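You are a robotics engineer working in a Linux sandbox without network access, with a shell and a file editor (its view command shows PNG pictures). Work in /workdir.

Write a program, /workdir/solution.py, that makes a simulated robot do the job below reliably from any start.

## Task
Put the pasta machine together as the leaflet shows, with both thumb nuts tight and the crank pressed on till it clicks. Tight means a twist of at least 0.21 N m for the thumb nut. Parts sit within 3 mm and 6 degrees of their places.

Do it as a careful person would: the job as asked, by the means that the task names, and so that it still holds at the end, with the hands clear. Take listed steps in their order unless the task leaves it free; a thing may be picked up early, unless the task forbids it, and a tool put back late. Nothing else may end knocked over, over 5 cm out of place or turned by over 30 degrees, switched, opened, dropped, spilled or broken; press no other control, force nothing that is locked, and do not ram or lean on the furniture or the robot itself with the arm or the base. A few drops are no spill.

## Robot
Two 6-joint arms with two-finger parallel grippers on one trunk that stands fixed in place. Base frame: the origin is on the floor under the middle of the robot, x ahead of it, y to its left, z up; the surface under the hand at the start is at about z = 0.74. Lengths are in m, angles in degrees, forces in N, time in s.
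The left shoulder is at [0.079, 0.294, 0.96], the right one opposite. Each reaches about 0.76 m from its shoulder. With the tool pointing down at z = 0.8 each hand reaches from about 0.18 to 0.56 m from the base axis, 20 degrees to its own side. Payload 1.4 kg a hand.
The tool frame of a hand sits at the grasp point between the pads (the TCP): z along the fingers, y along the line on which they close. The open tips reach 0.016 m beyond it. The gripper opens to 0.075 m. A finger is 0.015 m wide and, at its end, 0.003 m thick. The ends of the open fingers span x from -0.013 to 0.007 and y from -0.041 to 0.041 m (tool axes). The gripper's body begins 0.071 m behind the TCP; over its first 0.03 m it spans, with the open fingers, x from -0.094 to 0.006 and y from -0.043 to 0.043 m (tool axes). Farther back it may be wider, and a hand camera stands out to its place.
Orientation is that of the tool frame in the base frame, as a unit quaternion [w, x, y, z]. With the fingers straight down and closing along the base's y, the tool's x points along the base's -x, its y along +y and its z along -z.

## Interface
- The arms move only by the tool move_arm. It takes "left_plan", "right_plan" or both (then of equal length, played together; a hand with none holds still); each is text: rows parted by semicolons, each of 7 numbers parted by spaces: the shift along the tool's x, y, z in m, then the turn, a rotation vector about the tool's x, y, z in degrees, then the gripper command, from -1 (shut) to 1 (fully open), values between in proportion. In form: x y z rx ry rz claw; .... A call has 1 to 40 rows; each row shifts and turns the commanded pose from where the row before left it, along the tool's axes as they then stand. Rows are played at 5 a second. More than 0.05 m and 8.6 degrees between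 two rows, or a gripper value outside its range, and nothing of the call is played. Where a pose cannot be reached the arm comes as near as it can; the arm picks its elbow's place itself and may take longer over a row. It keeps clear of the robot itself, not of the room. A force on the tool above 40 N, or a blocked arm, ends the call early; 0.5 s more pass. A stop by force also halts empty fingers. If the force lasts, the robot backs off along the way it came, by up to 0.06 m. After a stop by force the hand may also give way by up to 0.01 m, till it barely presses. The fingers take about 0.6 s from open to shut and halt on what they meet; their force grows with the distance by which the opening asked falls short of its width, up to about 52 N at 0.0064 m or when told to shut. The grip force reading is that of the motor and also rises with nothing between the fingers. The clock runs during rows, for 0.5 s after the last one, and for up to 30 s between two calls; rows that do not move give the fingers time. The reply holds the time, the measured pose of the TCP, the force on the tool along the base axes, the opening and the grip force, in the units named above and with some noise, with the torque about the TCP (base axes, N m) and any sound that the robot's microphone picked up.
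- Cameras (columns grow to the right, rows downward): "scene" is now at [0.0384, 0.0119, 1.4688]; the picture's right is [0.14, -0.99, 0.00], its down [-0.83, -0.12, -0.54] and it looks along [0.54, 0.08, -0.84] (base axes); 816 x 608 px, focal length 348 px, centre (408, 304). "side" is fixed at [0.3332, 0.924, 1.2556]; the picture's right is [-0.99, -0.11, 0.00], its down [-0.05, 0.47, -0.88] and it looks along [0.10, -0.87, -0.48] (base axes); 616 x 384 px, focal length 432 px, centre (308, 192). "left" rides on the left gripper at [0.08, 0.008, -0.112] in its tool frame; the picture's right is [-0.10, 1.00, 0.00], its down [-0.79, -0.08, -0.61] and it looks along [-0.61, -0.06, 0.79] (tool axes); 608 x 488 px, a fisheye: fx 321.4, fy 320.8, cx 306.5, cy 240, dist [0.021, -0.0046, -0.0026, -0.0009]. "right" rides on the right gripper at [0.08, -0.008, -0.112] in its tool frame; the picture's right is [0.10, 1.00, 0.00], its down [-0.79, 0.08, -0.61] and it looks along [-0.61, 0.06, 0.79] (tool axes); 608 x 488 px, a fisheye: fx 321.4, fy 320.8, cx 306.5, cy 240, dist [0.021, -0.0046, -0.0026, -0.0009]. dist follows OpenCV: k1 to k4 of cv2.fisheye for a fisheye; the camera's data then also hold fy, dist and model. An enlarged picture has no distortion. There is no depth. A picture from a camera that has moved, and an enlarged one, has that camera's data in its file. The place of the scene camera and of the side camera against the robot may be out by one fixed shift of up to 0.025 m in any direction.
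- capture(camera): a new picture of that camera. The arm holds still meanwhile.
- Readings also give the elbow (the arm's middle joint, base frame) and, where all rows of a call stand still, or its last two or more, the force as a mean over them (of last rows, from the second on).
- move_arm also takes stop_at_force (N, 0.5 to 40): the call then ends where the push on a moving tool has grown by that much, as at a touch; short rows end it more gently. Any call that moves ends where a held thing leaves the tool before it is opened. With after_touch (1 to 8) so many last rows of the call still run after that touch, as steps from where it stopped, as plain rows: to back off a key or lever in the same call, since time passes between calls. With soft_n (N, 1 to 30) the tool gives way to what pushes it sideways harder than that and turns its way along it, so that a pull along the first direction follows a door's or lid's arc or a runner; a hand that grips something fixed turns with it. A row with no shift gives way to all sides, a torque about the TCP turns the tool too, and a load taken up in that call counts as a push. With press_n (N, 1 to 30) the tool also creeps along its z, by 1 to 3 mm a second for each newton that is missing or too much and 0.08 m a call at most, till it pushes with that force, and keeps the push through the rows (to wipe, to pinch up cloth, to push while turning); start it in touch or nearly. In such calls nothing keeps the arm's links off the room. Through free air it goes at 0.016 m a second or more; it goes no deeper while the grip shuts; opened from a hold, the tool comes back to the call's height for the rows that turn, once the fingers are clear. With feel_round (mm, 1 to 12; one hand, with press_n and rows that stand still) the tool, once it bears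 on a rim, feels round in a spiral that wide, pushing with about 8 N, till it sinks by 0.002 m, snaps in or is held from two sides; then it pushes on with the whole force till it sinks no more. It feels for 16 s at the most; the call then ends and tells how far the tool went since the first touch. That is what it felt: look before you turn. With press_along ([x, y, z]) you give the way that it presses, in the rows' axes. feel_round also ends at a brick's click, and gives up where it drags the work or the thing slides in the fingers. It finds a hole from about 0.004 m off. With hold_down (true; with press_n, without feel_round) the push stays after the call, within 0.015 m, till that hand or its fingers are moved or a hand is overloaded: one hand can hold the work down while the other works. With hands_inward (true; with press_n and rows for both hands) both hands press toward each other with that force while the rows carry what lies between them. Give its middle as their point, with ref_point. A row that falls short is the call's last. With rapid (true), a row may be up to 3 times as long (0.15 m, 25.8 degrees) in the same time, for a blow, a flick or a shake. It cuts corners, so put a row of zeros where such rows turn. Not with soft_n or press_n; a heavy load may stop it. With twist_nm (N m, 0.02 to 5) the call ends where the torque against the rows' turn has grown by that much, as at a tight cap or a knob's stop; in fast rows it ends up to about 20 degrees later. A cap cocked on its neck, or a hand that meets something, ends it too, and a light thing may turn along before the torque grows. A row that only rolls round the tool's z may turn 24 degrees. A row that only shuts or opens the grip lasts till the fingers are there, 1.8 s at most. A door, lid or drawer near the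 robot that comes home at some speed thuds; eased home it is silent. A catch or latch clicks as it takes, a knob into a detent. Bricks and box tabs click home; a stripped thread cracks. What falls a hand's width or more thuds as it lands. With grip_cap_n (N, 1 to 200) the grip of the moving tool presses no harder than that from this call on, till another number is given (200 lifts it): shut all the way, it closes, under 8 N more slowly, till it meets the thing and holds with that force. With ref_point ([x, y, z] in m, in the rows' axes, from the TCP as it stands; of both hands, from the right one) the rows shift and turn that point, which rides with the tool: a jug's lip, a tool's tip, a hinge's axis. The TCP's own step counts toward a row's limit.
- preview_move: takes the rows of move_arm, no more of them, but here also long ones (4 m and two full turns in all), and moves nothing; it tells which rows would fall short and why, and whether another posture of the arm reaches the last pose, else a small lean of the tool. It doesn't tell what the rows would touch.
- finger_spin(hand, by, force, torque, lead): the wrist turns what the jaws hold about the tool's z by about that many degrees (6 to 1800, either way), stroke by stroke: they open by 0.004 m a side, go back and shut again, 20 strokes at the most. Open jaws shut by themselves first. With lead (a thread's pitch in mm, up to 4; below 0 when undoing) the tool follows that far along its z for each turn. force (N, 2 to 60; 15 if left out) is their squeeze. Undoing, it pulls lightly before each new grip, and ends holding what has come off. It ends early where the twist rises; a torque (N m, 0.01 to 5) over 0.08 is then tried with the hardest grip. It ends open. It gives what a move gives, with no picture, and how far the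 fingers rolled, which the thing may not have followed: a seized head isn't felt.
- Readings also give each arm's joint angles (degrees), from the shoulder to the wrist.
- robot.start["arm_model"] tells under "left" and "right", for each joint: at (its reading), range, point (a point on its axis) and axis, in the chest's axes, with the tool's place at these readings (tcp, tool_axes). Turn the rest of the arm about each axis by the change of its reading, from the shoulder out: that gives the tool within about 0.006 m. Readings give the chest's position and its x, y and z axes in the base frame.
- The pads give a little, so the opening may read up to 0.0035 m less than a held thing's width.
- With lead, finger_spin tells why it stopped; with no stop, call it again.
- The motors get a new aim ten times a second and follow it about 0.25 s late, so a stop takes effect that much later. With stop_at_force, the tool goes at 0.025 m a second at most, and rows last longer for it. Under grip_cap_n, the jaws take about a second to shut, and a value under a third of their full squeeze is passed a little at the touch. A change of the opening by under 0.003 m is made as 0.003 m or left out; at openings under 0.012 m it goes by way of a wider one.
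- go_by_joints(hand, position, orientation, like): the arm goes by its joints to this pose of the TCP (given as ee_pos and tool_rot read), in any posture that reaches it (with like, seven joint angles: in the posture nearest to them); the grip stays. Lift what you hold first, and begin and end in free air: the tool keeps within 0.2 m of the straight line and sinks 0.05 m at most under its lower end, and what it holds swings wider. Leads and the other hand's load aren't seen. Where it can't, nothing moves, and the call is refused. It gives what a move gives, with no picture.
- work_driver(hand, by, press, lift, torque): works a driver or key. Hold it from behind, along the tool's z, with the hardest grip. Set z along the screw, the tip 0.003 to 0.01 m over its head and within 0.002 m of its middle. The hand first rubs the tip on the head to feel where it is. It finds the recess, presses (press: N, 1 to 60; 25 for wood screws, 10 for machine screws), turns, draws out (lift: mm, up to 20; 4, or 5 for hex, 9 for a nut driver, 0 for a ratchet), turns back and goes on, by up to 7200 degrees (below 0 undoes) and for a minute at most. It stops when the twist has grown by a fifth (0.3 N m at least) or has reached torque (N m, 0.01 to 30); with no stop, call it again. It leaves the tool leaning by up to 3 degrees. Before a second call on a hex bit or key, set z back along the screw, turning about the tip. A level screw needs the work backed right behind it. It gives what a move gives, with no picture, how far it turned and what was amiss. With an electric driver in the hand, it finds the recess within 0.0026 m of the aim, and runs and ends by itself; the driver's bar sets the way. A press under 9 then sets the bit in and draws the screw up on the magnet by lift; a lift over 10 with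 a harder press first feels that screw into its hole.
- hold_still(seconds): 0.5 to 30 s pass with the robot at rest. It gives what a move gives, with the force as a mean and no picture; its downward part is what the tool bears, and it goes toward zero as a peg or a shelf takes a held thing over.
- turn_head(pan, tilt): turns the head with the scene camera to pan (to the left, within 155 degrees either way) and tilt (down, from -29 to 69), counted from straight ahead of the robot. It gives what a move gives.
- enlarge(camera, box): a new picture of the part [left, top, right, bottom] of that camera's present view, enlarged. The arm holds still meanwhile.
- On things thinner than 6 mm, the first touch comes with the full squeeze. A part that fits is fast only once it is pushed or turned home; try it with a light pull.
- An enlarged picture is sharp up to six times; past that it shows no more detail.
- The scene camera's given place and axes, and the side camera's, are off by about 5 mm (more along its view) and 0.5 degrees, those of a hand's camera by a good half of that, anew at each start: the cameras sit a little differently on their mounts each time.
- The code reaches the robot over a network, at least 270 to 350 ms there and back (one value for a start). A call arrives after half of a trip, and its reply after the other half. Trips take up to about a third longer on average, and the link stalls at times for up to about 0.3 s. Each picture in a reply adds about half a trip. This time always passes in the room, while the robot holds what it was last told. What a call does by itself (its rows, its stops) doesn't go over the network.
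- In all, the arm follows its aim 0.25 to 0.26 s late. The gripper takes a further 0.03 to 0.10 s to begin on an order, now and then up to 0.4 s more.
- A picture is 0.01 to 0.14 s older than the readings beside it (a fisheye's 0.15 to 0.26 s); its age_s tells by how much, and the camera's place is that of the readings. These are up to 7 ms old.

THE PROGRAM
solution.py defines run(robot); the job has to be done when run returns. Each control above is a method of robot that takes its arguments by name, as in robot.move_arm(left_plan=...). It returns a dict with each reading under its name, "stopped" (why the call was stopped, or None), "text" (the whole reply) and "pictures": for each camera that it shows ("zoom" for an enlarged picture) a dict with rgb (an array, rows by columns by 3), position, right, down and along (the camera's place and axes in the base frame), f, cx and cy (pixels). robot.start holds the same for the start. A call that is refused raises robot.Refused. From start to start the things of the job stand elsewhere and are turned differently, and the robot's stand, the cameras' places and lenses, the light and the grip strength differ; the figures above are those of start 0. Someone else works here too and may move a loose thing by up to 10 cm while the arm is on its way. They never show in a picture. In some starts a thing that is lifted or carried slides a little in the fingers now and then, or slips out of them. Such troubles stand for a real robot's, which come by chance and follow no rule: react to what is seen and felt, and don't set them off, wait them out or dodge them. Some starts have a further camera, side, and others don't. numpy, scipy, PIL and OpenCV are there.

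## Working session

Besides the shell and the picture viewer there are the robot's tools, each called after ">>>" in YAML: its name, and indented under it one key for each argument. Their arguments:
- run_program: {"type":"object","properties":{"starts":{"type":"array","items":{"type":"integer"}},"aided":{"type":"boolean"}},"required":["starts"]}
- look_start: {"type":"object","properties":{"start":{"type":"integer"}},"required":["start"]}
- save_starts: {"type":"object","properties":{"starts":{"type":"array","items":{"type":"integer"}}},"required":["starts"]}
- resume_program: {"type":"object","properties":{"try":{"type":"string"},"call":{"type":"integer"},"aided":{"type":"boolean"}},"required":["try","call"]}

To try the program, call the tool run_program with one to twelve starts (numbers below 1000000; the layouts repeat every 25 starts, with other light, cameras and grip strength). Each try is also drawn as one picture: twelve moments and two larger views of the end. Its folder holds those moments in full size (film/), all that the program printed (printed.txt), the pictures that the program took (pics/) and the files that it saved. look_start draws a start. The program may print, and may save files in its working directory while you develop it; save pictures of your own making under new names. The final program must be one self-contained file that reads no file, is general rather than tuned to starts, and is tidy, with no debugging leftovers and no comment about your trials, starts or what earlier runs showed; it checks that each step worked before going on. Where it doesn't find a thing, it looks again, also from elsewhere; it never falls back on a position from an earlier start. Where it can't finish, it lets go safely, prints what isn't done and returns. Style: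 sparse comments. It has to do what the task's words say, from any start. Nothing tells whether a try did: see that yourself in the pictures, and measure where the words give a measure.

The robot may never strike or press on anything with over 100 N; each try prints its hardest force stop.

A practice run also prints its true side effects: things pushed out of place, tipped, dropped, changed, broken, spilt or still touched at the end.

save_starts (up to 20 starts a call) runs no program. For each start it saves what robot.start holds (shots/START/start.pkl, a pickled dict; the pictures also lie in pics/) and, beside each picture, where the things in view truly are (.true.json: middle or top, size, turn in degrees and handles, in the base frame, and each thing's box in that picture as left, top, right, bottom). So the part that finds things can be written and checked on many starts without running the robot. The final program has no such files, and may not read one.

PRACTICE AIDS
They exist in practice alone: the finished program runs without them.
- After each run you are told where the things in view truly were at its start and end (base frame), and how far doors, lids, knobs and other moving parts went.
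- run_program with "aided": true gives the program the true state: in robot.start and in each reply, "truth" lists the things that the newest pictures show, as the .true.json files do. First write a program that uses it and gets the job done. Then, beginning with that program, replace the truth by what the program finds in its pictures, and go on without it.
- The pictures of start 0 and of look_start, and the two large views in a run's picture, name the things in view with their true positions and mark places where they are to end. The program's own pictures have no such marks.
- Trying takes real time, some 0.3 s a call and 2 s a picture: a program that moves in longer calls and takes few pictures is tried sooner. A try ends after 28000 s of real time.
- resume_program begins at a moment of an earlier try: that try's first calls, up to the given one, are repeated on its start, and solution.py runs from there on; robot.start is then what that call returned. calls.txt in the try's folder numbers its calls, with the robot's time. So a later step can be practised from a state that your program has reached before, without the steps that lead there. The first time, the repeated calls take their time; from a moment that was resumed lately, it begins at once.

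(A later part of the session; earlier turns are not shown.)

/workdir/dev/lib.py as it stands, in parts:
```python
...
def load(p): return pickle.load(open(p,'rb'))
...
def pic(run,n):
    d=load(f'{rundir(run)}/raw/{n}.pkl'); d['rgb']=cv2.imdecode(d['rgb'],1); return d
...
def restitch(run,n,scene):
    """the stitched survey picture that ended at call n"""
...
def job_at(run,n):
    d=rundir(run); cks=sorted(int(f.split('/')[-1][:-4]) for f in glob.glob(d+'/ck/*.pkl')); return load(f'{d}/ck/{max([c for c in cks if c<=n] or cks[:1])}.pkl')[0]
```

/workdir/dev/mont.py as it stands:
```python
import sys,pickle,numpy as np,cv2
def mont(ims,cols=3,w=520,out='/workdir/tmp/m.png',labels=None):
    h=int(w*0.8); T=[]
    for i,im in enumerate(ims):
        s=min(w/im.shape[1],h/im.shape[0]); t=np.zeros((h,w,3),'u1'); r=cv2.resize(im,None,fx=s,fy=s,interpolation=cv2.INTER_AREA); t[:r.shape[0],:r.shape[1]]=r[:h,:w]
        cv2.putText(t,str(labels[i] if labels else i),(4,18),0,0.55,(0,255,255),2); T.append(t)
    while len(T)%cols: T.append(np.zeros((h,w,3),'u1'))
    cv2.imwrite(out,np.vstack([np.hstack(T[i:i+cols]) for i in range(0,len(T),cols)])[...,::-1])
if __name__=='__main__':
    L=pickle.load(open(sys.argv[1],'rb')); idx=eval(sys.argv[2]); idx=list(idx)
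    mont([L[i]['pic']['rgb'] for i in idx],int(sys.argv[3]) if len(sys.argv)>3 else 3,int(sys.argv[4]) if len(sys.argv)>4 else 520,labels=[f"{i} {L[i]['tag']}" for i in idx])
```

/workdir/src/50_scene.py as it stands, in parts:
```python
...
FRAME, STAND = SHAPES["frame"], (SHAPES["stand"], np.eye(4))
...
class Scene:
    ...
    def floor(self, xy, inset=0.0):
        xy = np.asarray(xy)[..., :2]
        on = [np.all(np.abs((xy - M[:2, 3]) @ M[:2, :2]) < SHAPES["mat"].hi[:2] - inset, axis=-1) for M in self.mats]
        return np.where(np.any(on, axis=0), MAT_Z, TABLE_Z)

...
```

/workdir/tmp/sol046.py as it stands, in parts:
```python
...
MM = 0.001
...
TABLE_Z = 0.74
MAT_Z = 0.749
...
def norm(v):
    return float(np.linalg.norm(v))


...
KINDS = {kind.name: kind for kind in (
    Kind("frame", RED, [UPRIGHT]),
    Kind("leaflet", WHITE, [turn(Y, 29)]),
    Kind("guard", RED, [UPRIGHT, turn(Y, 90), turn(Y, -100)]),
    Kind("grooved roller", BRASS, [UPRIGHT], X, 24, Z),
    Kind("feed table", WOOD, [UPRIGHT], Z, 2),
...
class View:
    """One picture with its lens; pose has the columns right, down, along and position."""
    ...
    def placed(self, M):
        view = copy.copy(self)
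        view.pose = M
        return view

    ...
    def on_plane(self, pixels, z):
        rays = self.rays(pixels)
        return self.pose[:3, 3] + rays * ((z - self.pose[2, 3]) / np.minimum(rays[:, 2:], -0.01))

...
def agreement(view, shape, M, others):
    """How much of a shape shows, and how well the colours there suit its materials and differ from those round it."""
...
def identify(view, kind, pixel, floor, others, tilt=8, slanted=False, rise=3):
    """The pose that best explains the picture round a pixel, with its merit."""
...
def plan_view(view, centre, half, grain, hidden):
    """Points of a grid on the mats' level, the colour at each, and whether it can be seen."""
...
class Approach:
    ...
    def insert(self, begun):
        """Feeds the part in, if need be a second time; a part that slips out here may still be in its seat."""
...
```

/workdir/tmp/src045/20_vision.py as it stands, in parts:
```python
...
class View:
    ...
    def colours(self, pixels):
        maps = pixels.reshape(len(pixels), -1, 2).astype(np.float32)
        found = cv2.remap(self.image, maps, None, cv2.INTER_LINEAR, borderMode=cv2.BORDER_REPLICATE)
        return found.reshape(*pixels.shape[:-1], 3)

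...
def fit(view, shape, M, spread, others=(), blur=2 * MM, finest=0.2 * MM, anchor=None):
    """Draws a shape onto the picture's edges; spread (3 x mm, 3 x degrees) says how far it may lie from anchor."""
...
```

```bash
cd /workdir; sed -n 36,286p src/20_vision.py; cat > /tmp/a.py <<'E'
from lib import *
job=job_at('047_start141',42); sc=job.scene
view=restitch('047_start141',18,sc)
print(sc.white, view.image.shape)
k=view.image.shape[1]/1600
known=[(FRAME,sc.frame),*sc.fixtures]
for name,px in [('gear',(398,320)),('gear',(443,332)),('gear',(490,343)),('gear',(537,356)),('smooth roller',(555,232)),('nut',(1179,533)),('nut',(555,393)),('drive roller',(530,278))]:
    kind=KINDS[name]; p=np.array(px)*k
    m,M=identify(view,kind,p,sc.floor,known)
    if M is None: print(name,None); continue
    f=fit(view,kind.shape,M,(3,3,3,3,3,3),known,blur=1*MM)
    c=view.colours(p[None])[0]; l=np.log(c/view.white+.05)
    print(name,round(m,2),'all_round',round(f.all_round,2),'agree',round(agreement(view,kind.shape,M,known),2),c,'pink',round(l[0]+l[2]-2*l[1],2),'warm',round(l[0]-l[2],2),'green',round(l[1],2), M[:3,3])
E
./py /tmp/a.py
```

```text
        self.centre = np.array([picture["cx"], picture["cy"]]) - 0.5
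        self.dist = picture["dist"] if picture.get("model") == "fisheye" else None
        u, _, vt = np.linalg.svd(np.c_[picture["right"], picture["down"], picture["along"]])
        self.pose = pose(u @ vt, picture["position"])
        self.white, self.glare = np.float32(white), glare
        self.noise = 1.5 + 1.5 * float(np.median(np.abs(np.diff(self.image[::4], axis=1)).sum(2)))
        self.cache = {}

    def placed(self, M):
        view = copy.copy(self)
        view.pose = M
        return view

    def halved(self, times):
        if times <= 0:
            return self
        if "half" not in self.cache:
            view = self.cache["half"] = copy.copy(self)
            view.image, view.focal, view.centre = cv2.pyrDown(self.image), self.focal / 2, self.centre / 2
            view.cache = {}
        return self.cache["half"].placed(self.pose).halved(times - 1)

    def cropped(self, pixel, half):
        view = copy.copy(self)
        left, top = np.clip(pixel - half, 0, np.array(self.image.shape[1::-1]) - 32).astype(int)
        right, bottom = np.maximum(pixel + half, 32).astype(int)
        view.image = self.image[top:bottom, left:right].copy()
        view.centre, view.cache = self.centre - (left, top), {}
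        return view

    def scale(self, point):
        return self.focal[0] / max(norm(point - self.pose[:3, 3]), 0.08)

    def bend(self, t):
        return t * np.polyval([*self.dist[::-1], 1], t * t)

    def project(self, points):
        if self.dist is None:
            return points[:, :2] / np.maximum(points[:, 2:], 1e-4) * self.focal + self.centre
        r = np.hypot(points[:, 0], points[:, 1]) + 1e-12
        t = np.minimum(np.arctan2(r, points[:, 2]), 1.4)
        return points[:, :2] * (self.bend(t) / r)[:, None] * self.focal + self.centre

    def pixels(self, points):
        return self.project((np.atleast_2d(points) - self.pose[:3, 3]) @ self.pose[:3, :3])

    def rays(self, pixels):
        p = (np.atleast_2d(pixels) - self.centre) / self.focal
        if self.dist is None:
            return unit(np.c_[p, np.ones(len(p))]) @ self.pose[:3, :3].T
        grid = np.linspace(0, 1.4, 400)
        t = np.interp(np.hypot(p[:, 0], p[:, 1]), self.bend(grid), grid)
        return np.c_[unit(p) * np.sin(t)[:, None], np.cos(t)] @ self.pose[:3, :3].T

    def on_plane(self, pixels, z):
        rays = self.rays(pixels)
        return self.pose[:3, 3] + rays * ((z - self.pose[2, 3]) / np.minimum(rays[:, 2:], -0.01))

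    def shows(self, pixels, margin=3):
        ok = np.all((pixels > margin) & (pixels < np.array(self.image.shape[1::-1]) - 1 - margin), axis=-1)
        return ok & (np.linalg.norm((pixels - self.centre) / self.focal, axis=-1) < (9 if self.dist is None else 1.03))

    def colours(self, pixels):
        maps = pixels.reshape(len(pixels), -1, 2).astype(np.float32)
        found = cv2.remap(self.image, maps, None, cv2.INTER_LINEAR, borderMode=cv2.BORDER_REPLICATE)
        return found.reshape(*pixels.shape[:-1], 3)

    def like(self, material):
        if material not in self.cache:
            self.cache[material] = likeness(self.image / self.white, material, self.glare)
        return self.cache[material]

    def ridges(self):
        """How much of an edge there is near each pixel, for eight directions of its normal."""
        if "ridges" not in self.cache:
            gx, gy = (cv2.Sobel(self.image, cv2.CV_32F, a, 1 - a, scale=0.25) for a in (1, 0))
            xx, yy, xy = ((a * b).sum(2) for a, b in ((gx, gx), (gy, gy), (gx, gy)))
            layers = []
            for phi in np.arange(8) * np.pi / 4:
                lead = np.maximum((xx - yy) * np.float32(np.cos(phi)) + xy * np.float32(2 * np.sin(phi)), 0)
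                layer = (lead / (xx + yy + 1e-3)) ** 2 * lead / (lead + np.float32((4 * self.noise) ** 2))
                layers.append((layer + cv2.dilate(layer, np.ones((3, 3), np.uint8))) / 2)
            self.cache["ridges"] = np.array(layers)
        return self.cache["ridges"]


def trace(bodies, eye, rays):
    """What rays meet first among bodies, each given as (shape, pose)."""
    depth, normal = np.full(len(rays), np.inf), np.zeros_like(rays)
    material, owner = np.full(len(rays), OTHER), np.full(len(rays), -1)
    for index, (shape, M) in enumerate(bodies):
        t, n, m = shape.cast(apply(inv(M), eye), rays @ M[:3, :3])
        nearer = t < depth
        depth[nearer], normal[nearer], material[nearer], owner[nearer] = t[nearer], n[nearer], m[nearer], index
    return depth, normal, material, owner


Outline = namedtuple("Outline", "points pixels normals materials weights")


def outline(view, shape, M, others=(), step=5):
    """The visible edges of a shape at pose M, with the material on either side of each."""
    eye, scale = view.pose[:3, 3], view.scale(apply(M, shape.middle))
    points, tangents = shape.edges(apply(inv(M), eye), np.clip(step / scale, shape.size / 70, shape.size / 12))
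    seen = apply(M, points)
    pixels = view.pixels(seen)
    along = view.pixels(apply(M, points + 1e-4 * tangents)) - pixels
    length = np.linalg.norm(along, axis=1) / (1e-4 * scale)
    keep = view.shows(pixels) & (length > 0.2)
    points, pixels, distance = points[keep], pixels[keep], np.linalg.norm(seen[keep] - eye, axis=1)
    normals = unit(along[keep] @ [[0, 1], [-1, 0]])
    reach = normals * ((0.6 * MM + shape.size / 300) * view.focal[0] / distance)[:, None]
    found = trace([(shape, M), *others], eye, view.rays(np.vstack([pixels - reach, pixels + reach])))
    depth, normal, material, owner = (a.reshape(2, len(points), *a.shape[1:]) for a in found)
    behind = np.minimum(depth - distance, 1)
    own = (owner == 0) & (np.abs(behind) < 7 * MM)
    contrast = material[0] != material[1]
    crease = (np.abs((normal[0] * normal[1]).sum(1)) < 0.8) | (np.abs(behind[0] - behind[1]) > 7 * MM)
    weights = np.minimum(length[keep], 1) * np.where(contrast, 1, np.where(material[0] == BLACK, 0.15 + 0.25 * view.glare, 0.5))
    keep = own.any(0) & (own | (behind > -2 * MM)).all(0) & (contrast | crease)
    return Outline(points[keep], pixels[keep], normals[keep], material.T[keep], weights[keep])


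# ---------------------------------------------------------------- fitting shapes to pictures

def peaks(profiles):
    a, b, c = profiles[:, :-2], profiles[:, 1:-1], profiles[:, 2:]
    peak = (b > a) & (b >= c)
    return peak, np.where(peak, 0.5 * (a - c) / np.minimum(a - 2 * b + c, -1e-6), 0)


def sides(line):
    """For each telling material, the outline points that border it, and on which side it lies."""
    for material in COLOURED:
        sign = np.diff((line.materials == material).astype(int), axis=1)[:, 0]
        rows = np.flatnonzero(sign * (line.materials.min(1) == material))
        if len(rows):
            yield material, rows, sign[rows]


def edge_candidates(view, line, reach):
    """Offsets along each outline point's normal at which an edge lies, and how well each suits."""
    steps = np.arange(-reach - 3, reach + 4)
    pixels = line.pixels[:, None] + steps[None, :, None] * line.normals[:, None]
    aside = 1.5 * (line.normals @ [[0, -1], [1, 0]])[:, None]
    left, middle, right = (view.colours(pixels + k * aside) for k in (-1, 0, 1))
    colours = (left + middle + right) / 3
    slope = np.linalg.norm(colours[:, 3:-1] - colours[:, 1:-3], axis=2)
    across = np.linalg.norm(right - left, axis=2)[:, 3:-3] / 1.5
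    peak, offsets = peaks(slope)
    power = slope[:, 1:-1] ** 2
    faintest = 3 * view.noise * np.clip(colours[:, 3:-3].mean(2) / 90, 0.45, 1)
    suits = peak * power / (power + faintest ** 2) * (power / (power + across ** 2 + 1e-6)) ** 2
    for material, rows, sign in sides(line):
        like = likeness(colours[rows] / view.white, material)
        rise = sign[:, None] * (like[:, 4:] + like[:, 3:-1] - like[:, 1:-3] - like[:, :-4]) / 2
        peak, finer = peaks(rise)
        rise = rise[:, 1:-1]
        untinted = 0.7 if view.glare and material in SHINY else 0.35
        plain, tinted = suits[rows] * np.clip(untinted + 0.9 * rise, 0.1, 1), 0.7 * peak * np.maximum(rise, 0) ** 2
        tinted *= cv2.dilate(plain, np.ones((1, 5), np.uint8)) < 0.6
        suits[rows], offsets[rows] = np.maximum(plain, tinted), np.where(tinted > plain, finer, offsets[rows])
    return steps[3:-3] + offsets, suits


def nudged(M, middle, step):
    centre, R = apply(M, middle), expm(step[3:])
    return pose(R, centre + step[:3] - R @ centre) @ M


Fit = namedtuple("Fit", "pose support length all_round")


def fit(view, shape, M, spread, others=(), blur=2 * MM, finest=0.2 * MM, anchor=None):
    """Draws a shape onto the picture's edges; spread (3 x mm, 3 x degrees) says how far it may lie from anchor."""
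    anchor = M if anchor is None else anchor
    prior = np.diag((np.array(spread) * ([MM] * 3 + [np.pi / 180] * 3)) ** -2.0)
    scale = view.scale(apply(M, shape.middle))
    finest = max(finest, shape.roughness, 0.9 / scale)
    stages = np.geomspace(max(blur, finest), finest, 2 + int(1.5 * np.log2(max(blur / finest, 1))))
    for width in stages:
        level = max(0, int(np.log2(width * scale / 1.2)))
        small, sigma = view.halved(level), width * scale / 2 ** level
        line = outline(small, shape, M, others)
        if len(line.points) < 8:
            return Fit(M, 0.0, 0.0, 0.0)
        offsets, suits = edge_candidates(small, line, int(3 * sigma) + 2)
        J = np.stack([((small.pixels(apply(nudged(M, shape.middle, 1e-5 * e), line.points)) - line.pixels)
                       * line.normals).sum(1) / 1e-5 for e in np.eye(6)], 1)
        away = np.r_[apply(M, shape.middle) - apply(anchor, shape.middle), logm(M @ inv(anchor))]
        step = np.zeros(6)
        for _ in range(6):
            shares = suits * np.exp(-0.5 * ((offsets - (J @ step)[:, None]) / sigma) ** 2)
            total = shares.sum(1)
            weights = 0.3 * line.weights * total / (total + 0.15) / sigma ** 2
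            information = J.T @ (J * weights[:, None])
            aims = (shares * offsets).sum(1) / (total + 1e-9)
            step = np.linalg.solve(information + prior, J.T @ (weights * aims) - prior @ away)
        M = nudged(M, shape.middle, step)
    evened = line.weights / ((line.normals @ line.normals.T) ** 8 @ line.weights)
    support, all_round = (float(np.average(shares.max(1), weights=weights)) for weights in (line.weights, evened))
    return Fit(M, support, line.weights.sum(), all_round)


def slide(view, shape, M, reach, others=(), grain=None):
    """The best place for a shape within reach of M, by shifts in the picture alone, and its score."""
    centre = apply(M, shape.middle)
    small = view.halved(int(round(np.log2((grain or min(shape.size / 45, shape.girth / 12)) * view.scale(centre)))))
    line = outline(small, shape, M, others, step=2.5)
    if len(line.points) < 8:
        return M, 0.0
    n = int(reach * small.scale(centre)) + 1
    moves = np.mgrid[-n:n + 1, -n:n + 1].reshape(2, -1).T
    moves = moves[np.hypot(*moves.T) <= n]
    height, width = small.image.shape[:2]

    def under(layer, pixels, first=0):
        x, y = np.round(pixels).astype(np.int32).T
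        index = (first * height + y) * width + x
        return layer.take(index[None] + (moves[:, 1] * width + moves[:, 0])[:, None], mode="clip")

    bins = np.round(np.arctan2(line.normals[:, 1], line.normals[:, 0]) * 8 / np.pi).astype(np.int32) % 8
    suits = under(small.ridges(), line.pixels, bins)
    for material, rows, sign in sides(line):
        inward = 1.4 * sign[:, None] * line.normals[rows]
        rise = np.subtract(*(under(small.like(material), line.pixels[rows] + k * inward) for k in (1, -1)))
        suits[:, rows] = np.maximum(suits[:, rows] * np.clip(0.35 + 0.9 * rise, 0.1, 1), 0.8 * rise)
    scores = suits @ line.weights / line.weights.sum()
    ray = small.rays(small.pixels(centre) + moves[scores.argmax()])[0]
    eye = view.pose[:3, 3]
    return shift(eye + ray * norm(centre - eye) - centre) @ M, float(scores.max())


def refine(view, shape, M, spread, others=(), reach=8 * MM, blur=1.5 * MM, enough=0.0):
    """Fits a shape from where it is expected and from nearby; until the support is enough, from more starts."""
    random, scale = np.random.default_rng(1), np.array(spread) * ([MM] * 3 + [np.pi / 180] * 3)

    def worth(found):
        away = np.r_[apply(found.pose, shape.middle) - apply(M, shape.middle), logm(found.pose @ inv(M))]
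        return (found.support - 0.2) * found.length / np.sqrt(usual) - 0.03 * min(norm(away / scale), 7) ** 2

    fits = [fit(view, shape, start, spread, others, blur, anchor=M) for start in (M, slide(view, shape, M, reach, others)[0])]
    usual = max(8, *(found.length for found in fits))
    best = max(fits, key=worth)
    for i in range(36):
        if best.support >= enough:
            break
        start = nudged((M, best.pose)[i % 2], shape.middle, scale * random.normal(size=6))
        start = slide(view, shape, start, reach, others)[0]
        best = max(best, fit(view, shape, start, spread, others, 2 * blur, anchor=M), key=worth)
    return best
[247.7798 253.1195 253.3563] (1356, 2904, 3)
gear 0.14 all_round 0.51 agree 0.26 [177.9122 187.2453 183.4922] pink -0.05 warm -0.01 green -0.24 [0.3079 0.5991 0.765 ]
gear 0.16 all_round 0.57 agree 0.28 [155.6392 163.9487 156.8867] pink -0.07 warm 0.01 green -0.36 [0.3045 0.5472 0.7648]
gear 0.16 all_round 0.57 agree 0.29 [162.6428 171.6927 166.9968] pink -0.06 warm -0.0 green -0.32 [0.3008 0.4945 0.7655]
gear 0.17 all_round 0.58 agree 0.29 [152.9957 160.2243 155.7897] pink -0.05 warm 0.0 green -0.38 [0.2974 0.4424 0.7656]
smooth roller 0.12 all_round 0.27 agree 0.44 [217.     215.     214.9378] pink 0.03 warm 0.03 green -0.11 [0.38   0.49   0.7677]
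nut 0.15 all_round 0.35 agree 0.44 [33.1109 45.6356 61.6166] pink 0.02 warm -0.47 green -1.47 [ 0.2563 -0.1921  0.7493]
nut 0.18 all_round 0.4 agree 0.44 [107.6015 112.8829 122.4024] pink 0.05 warm -0.1 green -0.7 [0.2658 0.4082 0.7496]
drive roller 0.26 all_round 0.35 agree 0.72 [217.     215.     214.9815] pink 0.03 warm 0.03 green -0.11 [0.3801 0.49   0.7677]
```

```bash
cd /workdir; cat src/70_moves.py; head -24 runs/047_start141/raw.txt | cut -c1-160
```

```text
# ---------------------------------------------------------------- getting about


def detours():
    """Changes to the joint angles at both ends of a way: first plain rises, then random swerves."""
    rise, random = np.array([0, -1, 0, 1, 0, 0]), np.random.default_rng(0)
    for heights in sorted(itertools.product((0, 4, 9, 15, 23, 33), repeat=2), key=lambda r: sum(r) + max(r) / 9):
        yield np.outer(heights, rise)
    for size in np.linspace(5, 30, 120):
        yield size * (random.random((2, 1)) * rise + 0.5 * random.normal(size=(2, 6)))


class Mover:
    """Both arms in the scene: free ways, parking, and calibration on the frame."""

    def __init__(self, robot):
        self.link, self.scene = Link(robot), Scene()
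        self.arms = [Arm(self.link, "left"), Arm(self.link, "right")]
        self.pan = robot.start["head pan, tilt"][0]

    def surroundings(self, arm, place, others=(), **spacing):
        held = [arm.load.part] if arm.load else []
        return np.vstack([self.scene.points(place, *held, **spacing), gather(others, place, 0, 1.2), [(0, 0, 9)]])

    def rooms(self, arm, path, points, openings=None):
        """How far the forearm, the hand and its load keep from things along a path."""
        tools, frames, tree, openings = arm.tool_at(path), arm.chain(path), cKDTree(points), sorted(openings or arm.openings())
        room = np.min([tree.query((frames[i] @ np.r_[centre, 1])[:, :3])[0] - r for i, centre, r in BULGES], 0)
        points = points[np.all(np.abs(points - tools[:, :3, 3].mean(0)) < np.ptp(tools[:, :3, 3], axis=0) + 0.25, axis=1)]
        room = np.minimum(room, clearance(tools, *openings, points))
        lowest = extremes(tools, openings[1])[..., 2].min(1)
        if arm.load:
            shape, poses = arm.load.part.kind.shape, tools @ arm.load.pose
            for i, M in enumerate(poses):
                near = points[np.linalg.norm(points - apply(M, shape.middle), axis=1) < shape.size / 2 + 0.03]
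                room[i] = min(room[i], shape.distance(apply(inv(M), near)).min(initial=1))
                lowest[i] = min(lowest[i], apply(M, shape.skin(10 * MM))[:, 2].min())
        return np.min([room, lowest - MAT_Z, arm.own_room(path) + 0.015], 0)

    def leeway(self, arm, T, way, points, openings=None):
        """Postures along a straight way from a tool pose, as far as the arm reaches and comes no nearer to things."""
        path, margins = arm.solve(np.array([shift(way * t) @ T for t in np.linspace(0, 1, int(norm(way) / 0.01) + 2)]))
        rooms = self.rooms(arm, path, points, openings)
        good = (margins > min(2, margins[0] - 0.3)) & (rooms > np.minimum(np.maximum.accumulate(rooms), 6 * MM) - 2.5 * MM)
        count = max(np.cumprod(good & (margins > 0.6)).sum(), 1)
        return path[:count], rooms[:count]

    def backed(self, arm, T, way, opening):
        """The posture for a tool pose that is moved along a way as far as may be."""
        arm.joints(T)
        return self.leeway(arm, T, way, self.surroundings(arm, T[:3, 3]), [opening] * 2)[0][-1]

    def withdraw(self, arm, way, within=8 * MM):
        path = self.leeway(arm, arm.pose, way, self.surroundings(arm, arm.pose[:3, 3]), [arm.opening] * 2)[0]
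        arm.run(path[1:] if len(path) > 1 else [arm.q], within)

    def way_out(self, arm, q, wanted, others, openings=None):
        """A straight way from a posture to where the hand has room, and the room at both its ends."""
        T = arm.tool_at(q)
        points = self.surroundings(arm, T[:3, 3], others, far=0.45)
        best, rooms = q[None], self.rooms(arm, q[None], points, openings)
        sideways = spin(2, np.arange(0, 360, 45))[:, :3, 0]
        for way in unit([Z, -T[:3, 2], Z - T[:3, 2], *(sideways + 1.5 * Z), *(sideways + 0.2 * Z)]):
            if rooms[-1] > wanted - 3 * MM:
                break
            path, found = self.leeway(arm, T, 0.12 * way, points, openings)
            end = np.minimum(found, wanted).argmax() + 1
            if found[end - 1] > rooms[-1] + 2 * MM:
                best, rooms = path[:end], found[:end]
        return best, rooms[0], rooms[-1]

    def move(self, arm, goal, within, others=()):
        """Goes by joints: straight out of and into tight places, and raised as far as it takes to pass over things."""
        wanted, best = 0.024 if arm.calibrated else 0.028, (-np.inf, None)
        out, _, leaving = self.way_out(arm, arm.q, wanted, others)
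        back, there, arriving = self.way_out(arm, goal, wanted, others, arm.openings()[1:] * 2)
        if there < 0:
            raise Trouble(f"no room for the {arm.name} arm")
        ends, points = np.array([out[-1], back[-1]]), self.surroundings(arm, arm.base, others, near=0, far=1.2)
        for number, changes in enumerate(detours()):
            swerves = [np.clip(q + change, arm.low + 3, arm.high - 3) for q, change in zip(ends, changes) if change.any()]
            knots = np.array([ends[0], *swerves, ends[1]])
            if arm.margin(knots).min() < min(1, *arm.margin(ends)):
                continue
            path = np.vstack([np.linspace(a, b, int(np.abs((b - a) * [3, 3, 2, 1.2, 1, 1]).max() / 6) + 2)[1:]
                              for a, b in zip(knots, knots[1:])])
            offs = np.linalg.norm(arm.tool_at(path)[:, None, :3, 3] - arm.tool_at(ends)[:, :3, 3], axis=2)
            needed = np.minimum(wanted, (np.array([leaving, arriving]) - 3 * MM + 0.15 * offs).min(1))
            spare = (self.rooms(arm, path, points) - needed).min()
            best = max(best, (spare, swerves), key=lambda entry: entry[0])
            if best[0] > (0 if number < 35 else -3 * MM):
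                break
        note("way", arm.name, len(out), leaving / MM, len(back), there / MM, arriving / MM, best[0] / MM, len(best[1]))  #dev
        if best[0] < -0.01:
            raise Trouble(f"no free way for the {arm.name} arm")
        corners = [*out[1:][-1:], *(q for knot in best[1] for q in (knot, knot))]
        arm.run([*out[1:], *corners, back[-1]], within if len(back) == 1 else max(within, 6 * MM))
        if len(back) > 1:
            arm.run(back[-2::-1], within)

    def travel(self, arm, goal, within=6 * MM):
        for other in self.arms:
            if other is not arm:
                self.park(other)
        self.move(arm, goal, within)

    def park(self, arm, bearing=95, fold=(0, 12, 76)):
        goal = np.clip([self.pan + (bearing if arm.name == "left" else -bearing), *fold, 0, 0], arm.low + 6, arm.high - 6)
        if np.abs(goal - arm.q).max() > 8:
            self.move(arm, goal, 0.03)

    def overview(self, take):
        """A picture from the head, and the arms in it; an arm that hides the mats is moved and painted out."""
        for arm in self.arms:
            self.park(arm)
        picture, shown = take(), []
        view = View(picture)
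        centre = np.mean(self.scene.mats, 0)[:3, 3] if self.scene.mats else view.on_plane(view.centre, MAT_Z)[0]
        grid = np.stack(np.meshgrid(np.linspace(-0.17, 0.17, 12), np.linspace(-0.46, 0.46, 30), [0]), -1).reshape(-1, 3)
        eye = view.pose[:3, 3]
        rays = unit(centre + apply(turn(Z, self.pan), grid) - eye)
        for arm in self.arms:
            if np.mean(trace(arm.bodies(), eye, rays)[3] >= 0) < 0.08:
                shown += arm.bodies()
                continue
            hidden = covered(view, arm.bodies()) > 0
            self.park(arm, -60, (27, -25, 72))
            second = take()["rgb"]
            hidden &= covered(view, arm.bodies()) == 0
            gain = np.median(((picture["rgb"][::8, ::8] + 1.0) / (second[::8, ::8] + 1.0)).reshape(-1, 3), 0)
            picture = {**picture, "rgb": np.where(hidden[..., None], np.uint8(np.clip(second * gain, 0, 255)), picture["rgb"])}
        return picture, shown

    def survey(self):
        if self.scene.frame is None:
            self.find_bench()
        corners = np.c_[np.tile(self.scene.region, (2, 1)), np.repeat([TABLE_Z, TABLE_Z + 0.1], 4)]
        picture, arms = self.overview(lambda: stitch(self.link, corners))
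        self.scene.read(View(picture, self.scene.white), arms)

    def locate_frame(self):
        scene = self.scene
        for arm in self.arms:
            self.park(arm)
        view = View(self.link.picture("scene"), scene.white).placed(scene.eye)
        pixels = view.pixels(padded(FRAME, scene.frame, 0.06))
        box = np.clip([*pixels.min(0), *pixels.max(0)], 0, np.tile(view.image.shape[1::-1], 2))
        view = View(self.link.picture("scene", box), scene.white).placed(scene.eye)
        scene.sight_frame(view)
        show("located", view, [(FRAME, scene.frame)], [], scene.frame[:2, 3] / MM, heading(scene.frame[:3, 0]))  #dev

    def find_bench(self):
        first, tilt = self.link.reading["head pan, tilt"]
        for pan in (0, 0, -20, 20, -45, 45):
            if pan:
                self.link.call("turn_head", pan=first + pan, tilt=tilt)
            self.pan, self.scene = first + pan, Scene()
            if self.scene.find_bench(self.overview(lambda: self.link.picture("scene"))[0]):
                self.pan = heading(self.scene.bench[:3, 0])
                return
        raise Trouble("the frame and the mats were not found")

    def views(self, arm, middle, count):
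        """Postures, as unlike each other as may be, from which the hand's camera sees a point."""
        random, n = np.random.default_rng(len(self.scene.failures + self.scene.phantoms)), 6000
        toward = unit(np.c_[random.uniform(-1.3, 1.3, (n, 2)), -np.ones(n)])
        distances = random.uniform(0.23, 0.42, n)
        right = unit(np.cross(random.normal(size=(n, 3)), toward))
        cameras = np.tile(np.eye(4), (n, 1, 1))
        cameras[:, :3] = np.stack([right, np.cross(toward, right), toward, middle - toward * distances[:, None]], -1)
        tools = cameras @ spin(0, random.uniform(-28, -12, n)) @ spin(1, random.uniform(-15, 15, n)) @ inv(arm.mount)
        q, margins = arm.solve(tools)
        good = (margins > 12) & (extremes(tools, FULL_GAP)[..., 2].min(1) > TABLE_Z + 0.21) & (lean_of(tools) < 60)
        good[good] = clearance(tools[good], FULL_GAP, FULL_GAP, gather(self.scene.fixtures, middle, 0, 0.6)) > 0.025
        good[good] = arm.own_room(q[good]) > 0.05
        q, chosen = q[good], []
        near = np.exp(-8 * distances[good])
        for _ in range(min(count, len(q))):
            apart = [np.linalg.norm((q - other) * [2, 1.5, 1.5, 1, 1.3, 0.6], axis=1) for other in chosen]
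            chosen.append(q[np.argmax(near * (np.min(apart, 0) if apart else 1 / (9 + lean_of(tools[good]))))])
        return chosen[:1] + sorted(chosen[1:], key=lambda q: q[5])

    def vantage(self, points, needs):
        """Takes a hand to where its camera best sees some points; gives the arm, and which of them it sees."""
        middle = np.average(points, 0, needs)
        for arm in sorted(self.arms, key=lambda arm: norm(arm.base - middle)):
            postures = self.views(arm, middle, 12)
            if postures:
                seen = [in_sight(self.scene.bodies(), arm.camera_at(q)[:3, 3], points) for q in postures]
                best = int(np.argmax(seen @ needs * np.r_[1.1, np.ones(len(seen) - 1)]))
                arm.claw = 1.0
                self.travel(arm, postures[best], 0.02)
                return arm, seen[best]
        return None, np.ones(len(points), bool)

    def sight(self, arm, view, hand, reach):
        """The frame's pose as a picture from the hand shows it."""
        scene = self.scene
        others = [hand, *(part.body for part in scene.parts if norm(part.middle - scene.frame[:3, 3]) < 0.3)]
        spread = np.repeat([reach / MM, reach / MM / 5], 3)
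        found = refine(view, FRAME, scene.frame, spread, others, reach, max(reach / 9, 1.5 * MM))
        return fit(view, FRAME, found.pose, spread, others, MM, anchor=scene.frame) if reach > 0.012 else found

    def calibrate(self, arm):
        scene, sights, arm.errors = self.scene, [], np.zeros(15)
        arm.tints = arm.tints or [scene.white / scene.white[1]]
        for q in self.views(arm, apply(scene.frame, FRAME.middle), 8):
            try:
                self.travel(arm, q, 0.02)
            except Trouble:
                continue
            self.link.call("hold_still", seconds=0.5)
            view, hand = arm.look(apply(scene.frame, FRAME.corners))
            found = self.sight(arm, view, hand, 0.045 if len(sights) < 4 else 0.015)
            show("cal", view, [(FRAME, found.pose)], [hand], found.support, gap(found.pose, scene.frame))  #dev
            if found.support > 0.4:
                sights.append((arm.q, inv(view.pose) @ found.pose))
                misses = arm.calibrate(sights, FRAME, scene.frame)
        arm.calibrated = len(sights) >= 5 and np.median(np.linalg.norm(misses, axis=1)) < 4
        note("calibrated", arm.name, len(sights), arm.errors[:3] / MM, arm.errors[3:9], arm.errors[9:] / MM, sights and np.linalg.norm(misses, axis=1))  #dev
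        if not arm.calibrated:
            scene.failures.append(arm.pose)
            raise Trouble(f"the {arm.name} hand's camera does not agree with the head's")

    def balance(self, arm, view, others):
        """Sets a picture's white by the mats in it, and keeps their tint for the hand's other pictures."""
        size = view.image.shape[1::-1]
        pixels = np.stack(np.meshgrid(*(np.linspace(8, n - 8, 24) for n in size)), -1).reshape(-1, 2)
        seen = view.shows(pixels) & (self.scene.floor(view.on_plane(pixels, MAT_Z), 0.012) > TABLE_Z)
        seen &= trace(others, view.pose[:3, 3], view.rays(pixels))[3] < 0
        if seen.sum() > 100:
            view.white = np.median(view.colours(pixels[seen]), 0) + 1
            arm.tints.append(view.white / view.white[1])
1 move_arm {'left_plan': 13} | time=6.7 left joints allow a turn about the tool's z of=[120.0, -120.0]
2 move_arm {'right_plan': 19} | time=11.3 right joints allow a turn about the tool's z of=[120.0, -120.0]
3 capture {'camera': 1} | taken=
4 move_arm {'left_plan': 2} | time=27.0 left joints allow a turn about the tool's z of=[120.0, -120.0]
5 move_arm {'right_plan': 2} | time=28.3 right joints allow a turn about the tool's z of=[120.0, -120.0]
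6 capture {'camera': 1} | taken=
7 enlarge {'camera': 1, 'box': [0, 165, 182, 280]} | 4.48 times; it has an f, cx and cy of its own=
8 enlarge {'camera': 1, 'box': [0, 278, 182, 393]} | 4.48 times; it has an f, cx and cy of its own=
9 enlarge {'camera': 1, 'box': [0, 391, 182, 506]} | 4.48 times; it has an f, cx and cy of its own=
10 enlarge {'camera': 1, 'box': [180, 165, 364, 280]} | 4.44 times; it has an f, cx and cy of its own=
11 enlarge {'camera': 1, 'box': [180, 278, 364, 393]} | 4.44 times; it has an f, cx and cy of its own=
12 enlarge {'camera': 1, 'box': [180, 391, 364, 506]} | 4.44 times; it has an f, cx and cy of its own=
13 enlarge {'camera': 1, 'box': [362, 165, 545, 280]} | 4.46 times; it has an f, cx and cy of its own=
14 enlarge {'camera': 1, 'box': [362, 278, 545, 393]} | 4.46 times; it has an f, cx and cy of its own=
15 enlarge {'camera': 1, 'box': [362, 391, 545, 506]} | 4.46 times; it has an f, cx and cy of its own=
16 enlarge {'camera': 1, 'box': [543, 165, 727, 280]} | 4.44 times; it has an f, cx and cy of its own=
17 enlarge {'camera': 1, 'box': [543, 278, 727, 393]} | 4.44 times; it has an f, cx and cy of its own=
18 enlarge {'camera': 1, 'box': [543, 391, 727, 506]} | 4.44 times; it has an f, cx and cy of its own=
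19 move_arm {'left_plan': 20} | time=69.5 left joints allow a turn about the tool's z of=[90.0, -150.0]
20 hold_still {'seconds': 0.5} | time=70.8 left_mean force=[-1.11, 0.81, -0.58] right_mean force=[0.0, 0.01, 0.11]
21 enlarge {'camera': 1, 'box': [159, 0, 539, 287]} | 1.07 times; it has an f, cx and cy of its own=
22 move_arm {'left_plan': 15} | time=75.4 left joints allow a turn about the tool's z of=[220.0, -20.0]
23 hold_still {'seconds': 0.5} | time=76.7 left_mean force=[0.87, -0.4, 0.1] right_mean force=[0.41, -0.17, 0.15]
24 enlarge {'camera': 1, 'box': [251, 0, 569, 227]} | 1.15 times; it has an f, cx and cy of its own=
```

```bash
cd /workdir; cat > /tmp/a.py <<'E'
from lib import *
for d in sorted(glob.glob('/workdir/runs/04[01357]_start*')):
    try:
        cks=sorted(int(f.split('/')[-1][:-4]) for f in glob.glob(d+'/ck/*.pkl'))
        sc=load(f'{d}/ck/{cks[0]}.pkl')[0].scene
        L=[l.split()[:2] for l in open(d+'/raw.txt')]
        caps=[int(a) for a,b in L[:30] if b=='capture']
        out=[]
        for c in caps[:3]:
            v=View(pic(d,c)).placed(sc.eye)
            pts,col,seen=plan_view(v,sc.region.mean(0),0.6,0.01,[STAND])
            on=seen&(sc.floor(pts,0.012)>TABLE_Z)
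            w=np.median(col[on],0)
            per=[np.median(col[on&(np.linalg.norm(pts-M[:3,3],axis=-1)<0.2)],0)[1] for M in sc.mats]
            out.append(f'{np.round(sc.white/w,2)} {np.round(per)}')
        print(d[-12:],np.round(sc.white),*out, len(sc.fixtures))
    except Exception as e: print(d,repr(e))
E
./py /tmp/a.py
```

```text
/040_start50 [124. 135. 132.] [1.   1.02 1.05] [150. 102.] [1.   1.02 1.05] [150. 102.] 2
/040_start51 [131. 138. 136.] [1.12 1.16 1.16] [142.  94.] [1.11 1.15 1.16] [142.  94.] 2
/040_start54 [ 96. 109. 110.] [1.3  1.31 1.28] [98. 62.] [1.4  1.42 1.42] [84. 70.] [1.28 1.29 1.26] [100.  63.] 2
/040_start55 [85. 93. 85.] [0.91 0.97 1.01] [121.  71.] [0.91 0.97 1.02] [121.  71.] 2
/040_start63 [144. 158. 163.] [1.29 1.26 1.24] [154.  89.] [1.29 1.26 1.23] [154.  89.] 2
/040_start68 [80. 86. 83.] [0.78 0.84 0.87] [132.  70.] [0.77 0.84 0.86] [132.  71.] 2
/040_start71 [84. 94. 90.] [1.05 1.1  1.17] [96. 72.] [1.06 1.11 1.17] [95. 72.] 2
/040_start73 [184. 193. 196.] [1.4  1.39 1.38] [170. 109.] [1.4  1.4  1.39] [169. 110.] 2
/041_start78 [114. 126. 123.] [1.01 1.05 1.06] [142.  93.] [1.   1.04 1.06] [143.  92.] 2
/041_start79 [74. 85. 84.] [0.97 1.01 1.04] [90. 73.] [1.1  1.15 1.2 ] [73. 76.] [0.96 1.   1.03] [90. 76.] 2
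/041_start82 [ 97. 102. 100.] [1.01 1.05 1.07] [117.  74.] [1.02 1.05 1.07] [117.  75.] 2
/041_start88 [ 94. 100.  97.] [0.86 0.9  0.94] [139.  88.] [0.86 0.9  0.94] [138.  88.] 2
/041_start91 [123. 124. 110.] [0.88 0.92 0.95] [152. 109.] [0.87 0.91 0.95] [155. 109.] 2
/041_start93 [95. 98. 90.] [0.81 0.86 0.89] [137.  87.] [0.81 0.86 0.89] [137.  87.] 2
/041_start94 [80. 82. 77.] [0.91 0.99 1.05] [105.  66.] [0.92 1.   1.05] [104.  66.] 2
/041_start98 [65. 78. 78.] [0.86 0.94 1.  ] [89. 74.] [0.86 0.93 1.  ] [89. 74.] 2
043_start100 [106. 123. 121.] [0.88 0.93 0.95] [148. 104.] [0.88 0.93 0.95] [148. 105.] 2
043_start101 [102. 112. 107.] [0.91 0.95 0.97] [141. 101.] [0.9  0.95 0.98] [142. 101.] 2
043_start102 [90. 97. 87.] [0.9  0.94 0.97] [125.  82.] [0.9  0.94 0.97] [125.  82.] 2
043_start106 [ 92. 102.  94.] [0.73 0.82 0.85] [155.  98.] [0.73 0.82 0.84] [156.  97.] 2
043_start108 [90. 99. 90.] [0.89 0.93 0.97] [125.  78.] [0.89 0.93 0.97] [125.  78.] 2
043_start109 [129. 150. 145.] [0.93 0.99 1.01] [194. 115.] [0.94 0.99 1.01] [194. 115.] 2
043_start113 [130. 133. 118.] [0.85 0.87 0.88] [182. 114.] [0.85 0.87 0.88] [182. 114.] 2
043_start119 [74. 81. 79.] [0.84 0.96 0.99] [107.  71.] [0.85 0.96 0.99] [107.  71.] 2
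045_start121 [131. 145. 144.] [0.97 0.99 1.01] [152. 132.] [0.96 0.99 1.01] [151. 135.] 2
045_start122 [83. 89. 84.] [0.94 1.05 1.09] [107.  69.] [0.94 1.04 1.09] [108.  69.] 2
045_start124 [ 98. 104.  98.] [0.77 0.81 0.85] [150.  91.] [0.77 0.81 0.85] [150.  91.] 2
045_start127 [85. 96. 95.] [0.91 0.98 1.  ] [125.  70.] [0.91 0.98 0.99] [126.  70.] 2
045_start130 [127. 139. 126.] [1.   1.04 1.07] [144. 119.] [1.   1.04 1.07] [144. 119.] 2
045_start134 [107. 119. 114.] [0.97 1.03 1.05] [135.  91.] [0.98 1.03 1.05] [136.  91.] 2
045_start138 [ 99. 116. 109.] [0.78 0.81 0.81] [162. 109.] [0.78 0.81 0.81] [162. 109.] 2
045_start144 [127. 126. 117.] [1.04 1.09 1.12] [126. 100.] [1.04 1.09 1.12] [127.  99.] 2
047_start129 [85. 98. 97.] [0.85 0.88 0.9 ] [119.  93.] [1.09 1.11 1.17] [100.  74.] [0.87 0.89 0.91] [119.  92.] 2
047_start139 [109. 118. 113.] [0.87 0.91 0.92] [142. 109.] [0.86 0.9  0.92] [141. 112.] 2
047_start141 [248. 253. 253.] [1.64 1.45 1.35] [180. 161.] [1.64 1.45 1.35] [181. 161.] 1
047_start148 [133. 149. 143.] [0.94 0.99 1.02] [178. 128.] [0.94 1.   1.02] [177. 128.] 2
047_start150 [88. 99. 99.] [1.06 1.13 1.15] [112.  66.] [1.05 1.12 1.13] [113.  66.] 2
047_start151 [ 94. 104. 100.] [0.91 0.94 0.99] [124.  93.] [0.91 0.94 0.99] [124.  93.] 2
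047_start168 [124. 129. 128.] [1.09 1.13 1.14] [143.  82.] [1.05 1.09 1.1 ] [149.  85.] 2
047_start194 [115. 117. 103.] [0.96 1.01 1.08] [116. 114.] [0.96 1.02 1.08] [117. 114.] 2
```

```bash
cd /workdir; cat > /tmp/a.py <<'E'
from lib import *
def est(colours,share):
    colours = colours + 3
    colours = colours[np.abs(np.log(colours[:, 1] / np.median(colours[:, 1])) - 0.1) < 0.5]
    order = np.argsort(colours[:, 0] * np.maximum(1, colours[:, 2] / colours[:, 1]) ** 3 / colours[:, 1])
    return np.float32(np.median(colours[order[:len(order) // share]], 0) - 3)
for d in sorted(glob.glob('/workdir/runs/04[01357]_start*')):
        cks=sorted(int(f.split('/')[-1][:-4]) for f in glob.glob(d+'/ck/*.pkl'))
        sc=load(f'{d}/ck/{cks[0]}.pkl')[0].scene
        L=[l.split()[:2] for l in open(d+'/raw.txt')]
        c=[int(a) for a,b in L[:30] if b=='capture'][0]
        v=View(pic(d,c)); centre=v.on_plane(v.centre,MAT_Z)[0,:2]
        pts,col,seen=plan_view(v,centre,0.5,0.01,[STAND])
        a=est(col[seen],12); b=est(col[seen&(col.max(-1)<235)],12)
        v=v.placed(sc.eye)
        pts,col,seen=plan_view(v,centre,0.6,0.01,[STAND])
        on=seen&(sc.floor(pts,0.012)>TABLE_Z)
        e=est(col[on],2); w=np.median(col[on],0)
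        f=lambda x:f'{x[1]/w[1]:.2f} r{(x[0]/x[1])/(w[0]/w[1]):.2f} b{(x[2]/x[1])/(w[2]/w[1]):.2f} |'
        print(d[-12:],np.round(w),f(sc.white),f(a),f(b),f(e))
E
./py /tmp/a.py; cd dev; python3 - <<'E'
import sys; sys.path.insert(0,'.')
from lib import *
cv2.imwrite('/workdir/tmp/m.png',pic('047_start141',3)['rgb'][...,::-1])
E
```

```text
/040_start50 [125. 132. 126.] 1.03 r0.97 b1.02 | 1.03 r0.97 b1.02 | 1.03 r0.97 b1.02 | 1.08 r0.97 b1.02 |
/040_start51 [118. 120. 115.] 1.15 r0.96 b1.02 | 1.15 r0.96 b1.02 | 1.15 r0.96 b1.02 | 1.16 r0.97 b1.02 |
/040_start54 [75. 83. 86.] 1.30 r0.98 b0.98 | 1.31 r0.99 b0.98 | 1.31 r0.99 b0.98 | 1.24 r0.99 b0.99 |
/040_start55 [94. 95. 84.] 0.98 r0.93 b1.04 | 0.98 r0.93 b1.04 | 0.98 r0.93 b1.04 | 1.08 r0.94 b1.03 |
/040_start63 [112. 127. 133.] 1.24 r1.03 b0.98 | 1.24 r1.03 b0.98 | 1.23 r1.03 b0.98 | 1.24 r1.01 b1.00 |
/040_start68 [106. 105.  98.] 0.82 r0.92 b1.02 | 0.82 r0.92 b1.02 | 0.82 r0.92 b1.02 | 1.07 r0.92 b1.02 |
/040_start71 [80. 84. 77.] 1.11 r0.95 b1.05 | 1.11 r0.95 b1.05 | 1.11 r0.95 b1.03 | 1.10 r0.96 b1.04 |
/040_start73 [132. 138. 143.] 1.40 r0.99 b0.98 | 1.40 r0.99 b0.98 | 1.29 r0.97 b0.99 | 1.29 r0.96 b1.00 |
/041_start78 [113. 120. 115.] 1.05 r0.96 b1.02 | 1.05 r0.96 b1.02 | 1.05 r0.96 b1.02 | 1.15 r0.98 b1.01 |
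/041_start79 [76. 85. 81.] 1.00 r0.98 b1.03 | 1.02 r0.97 b1.03 | 1.02 r0.97 b1.03 | 1.04 r0.98 b1.03 |
/041_start82 [97. 97. 91.] 1.05 r0.96 b1.04 | 1.05 r0.96 b1.04 | 1.05 r0.96 b1.04 | 1.11 r0.96 b1.04 |
/041_start88 [109. 112. 105.] 0.90 r0.96 b1.04 | 0.90 r0.96 b1.04 | 0.89 r0.96 b1.04 | 0.99 r0.96 b1.02 |
/041_start91 [140. 135. 115.] 0.92 r0.96 b1.04 | 0.92 r0.96 b1.04 | 0.90 r0.95 b1.04 | 1.05 r0.97 b1.03 |
/041_start93 [120. 115. 102.] 0.85 r0.94 b1.04 | 0.85 r0.94 b1.04 | 0.85 r0.94 b1.04 | 1.01 r0.95 b1.03 |
/041_start94 [89. 85. 75.] 0.97 r0.94 b1.07 | 0.97 r0.94 b1.07 | 0.97 r0.94 b1.07 | 1.09 r0.93 b1.03 |
/041_start98 [75. 82. 77.] 0.95 r0.91 b1.07 | 0.95 r0.91 b1.07 | 0.95 r0.91 b1.07 | 1.07 r0.93 b1.05 |
043_start100 [120. 132. 128.] 0.93 r0.95 b1.02 | 0.93 r0.95 b1.02 | 0.92 r0.95 b1.02 | 1.03 r0.97 b1.01 |
043_start101 [112. 117. 108.] 0.95 r0.95 b1.04 | 0.95 r0.95 b1.04 | 0.95 r0.95 b1.03 | 1.01 r0.97 b1.03 |
043_start102 [101. 103.  89.] 0.95 r0.94 b1.03 | 0.95 r0.94 b1.03 | 0.95 r0.94 b1.03 | 0.97 r0.95 b1.04 |
043_start106 [126. 125. 111.] 0.82 r0.89 b1.03 | 0.82 r0.89 b1.03 | 0.81 r0.88 b1.03 | 1.00 r0.89 b1.04 |
043_start108 [101. 106.  92.] 0.93 r0.95 b1.04 | 0.93 r0.95 b1.04 | 0.93 r0.95 b1.04 | 1.06 r0.96 b1.03 |
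043_start109 [138. 151. 144.] 0.99 r0.94 b1.01 | 0.99 r0.94 b1.01 | 0.96 r0.94 b1.01 | 1.02 r0.94 b1.01 |
043_start113 [154. 152. 133.] 0.87 r0.97 b1.01 | 0.87 r0.97 b1.01 | 0.77 r0.96 b1.00 | 1.04 r0.97 b1.02 |
043_start119 [88. 86. 80.] 0.94 r0.89 b1.05 | 0.94 r0.89 b1.05 | 0.94 r0.89 b1.05 | 1.05 r0.91 b1.03 |
045_start121 [135. 145. 142.] 1.00 r0.97 b1.02 | 1.00 r0.97 b1.02 | 0.99 r0.97 b1.02 | 1.03 r0.98 b1.02 |
045_start122 [88. 86. 78.] 1.03 r0.92 b1.05 | 1.03 r0.92 b1.05 | 1.02 r0.92 b1.05 | 1.07 r0.93 b1.04 |
045_start124 [126. 127. 116.] 0.82 r0.94 b1.03 | 0.82 r0.94 b1.03 | 0.82 r0.94 b1.03 | 1.06 r0.96 b1.04 |
045_start127 [94. 99. 96.] 0.97 r0.93 b1.02 | 0.97 r0.93 b1.02 | 0.98 r0.92 b1.02 | 1.06 r0.94 b1.01 |
045_start130 [127. 134. 116.] 1.04 r0.97 b1.04 | 1.04 r0.97 b1.04 | 1.03 r0.96 b1.03 | 1.06 r0.97 b1.04 |
045_start134 [109. 115. 108.] 1.03 r0.95 b1.03 | 1.03 r0.95 b1.03 | 1.03 r0.95 b1.03 | 1.03 r0.95 b1.03 |
045_start138 [126. 143. 135.] 0.81 r0.97 b1.01 | 0.81 r0.97 b1.01 | 0.78 r0.96 b1.00 | 1.05 r0.97 b1.03 |
045_start144 [122. 118. 106.] 1.07 r0.97 b1.03 | 1.07 r0.97 b1.03 | 1.07 r0.97 b1.03 | 1.08 r0.97 b1.03 |
047_start129 [ 99. 111. 108.] 0.88 r0.98 b1.02 | 0.95 r0.97 b1.02 | 0.95 r0.97 b1.02 | 1.00 r0.96 b1.02 |
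047_start139 [125. 130. 121.] 0.91 r0.96 b1.03 | 0.91 r0.96 b1.03 | 0.90 r0.96 b1.03 | 1.02 r0.97 b1.03 |
047_start141 [151. 175. 188.] 1.45 r1.13 b0.93 | 1.45 r1.13 b0.93 | 1.10 r1.16 b0.92 | 1.08 r1.04 b0.98 |
047_start148 [141. 145. 140.] 1.03 r0.92 b1.00 | 1.03 r0.92 b1.00 | 1.01 r0.93 b1.00 | 1.10 r0.93 b1.02 |
047_start150 [82. 87. 85.] 1.14 r0.94 b1.01 | 1.14 r0.94 b1.01 | 1.14 r0.94 b1.01 | 1.18 r0.94 b1.01 |
047_start151 [106. 112. 104.] 0.92 r0.96 b1.04 | 0.92 r0.96 b1.04 | 0.92 r0.96 b1.04 | 0.99 r0.98 b1.03 |
047_start168 [115. 117. 114.] 1.10 r0.97 b1.02 | 1.10 r0.97 b1.02 | 1.06 r0.97 b1.03 | 1.24 r0.98 b1.02 |
047_start194 [118. 115.  95.] 1.02 r0.95 b1.06 | 1.02 r0.95 b1.06 | 1.02 r0.95 b1.06 | 1.03 r0.96 b1.05 |
```

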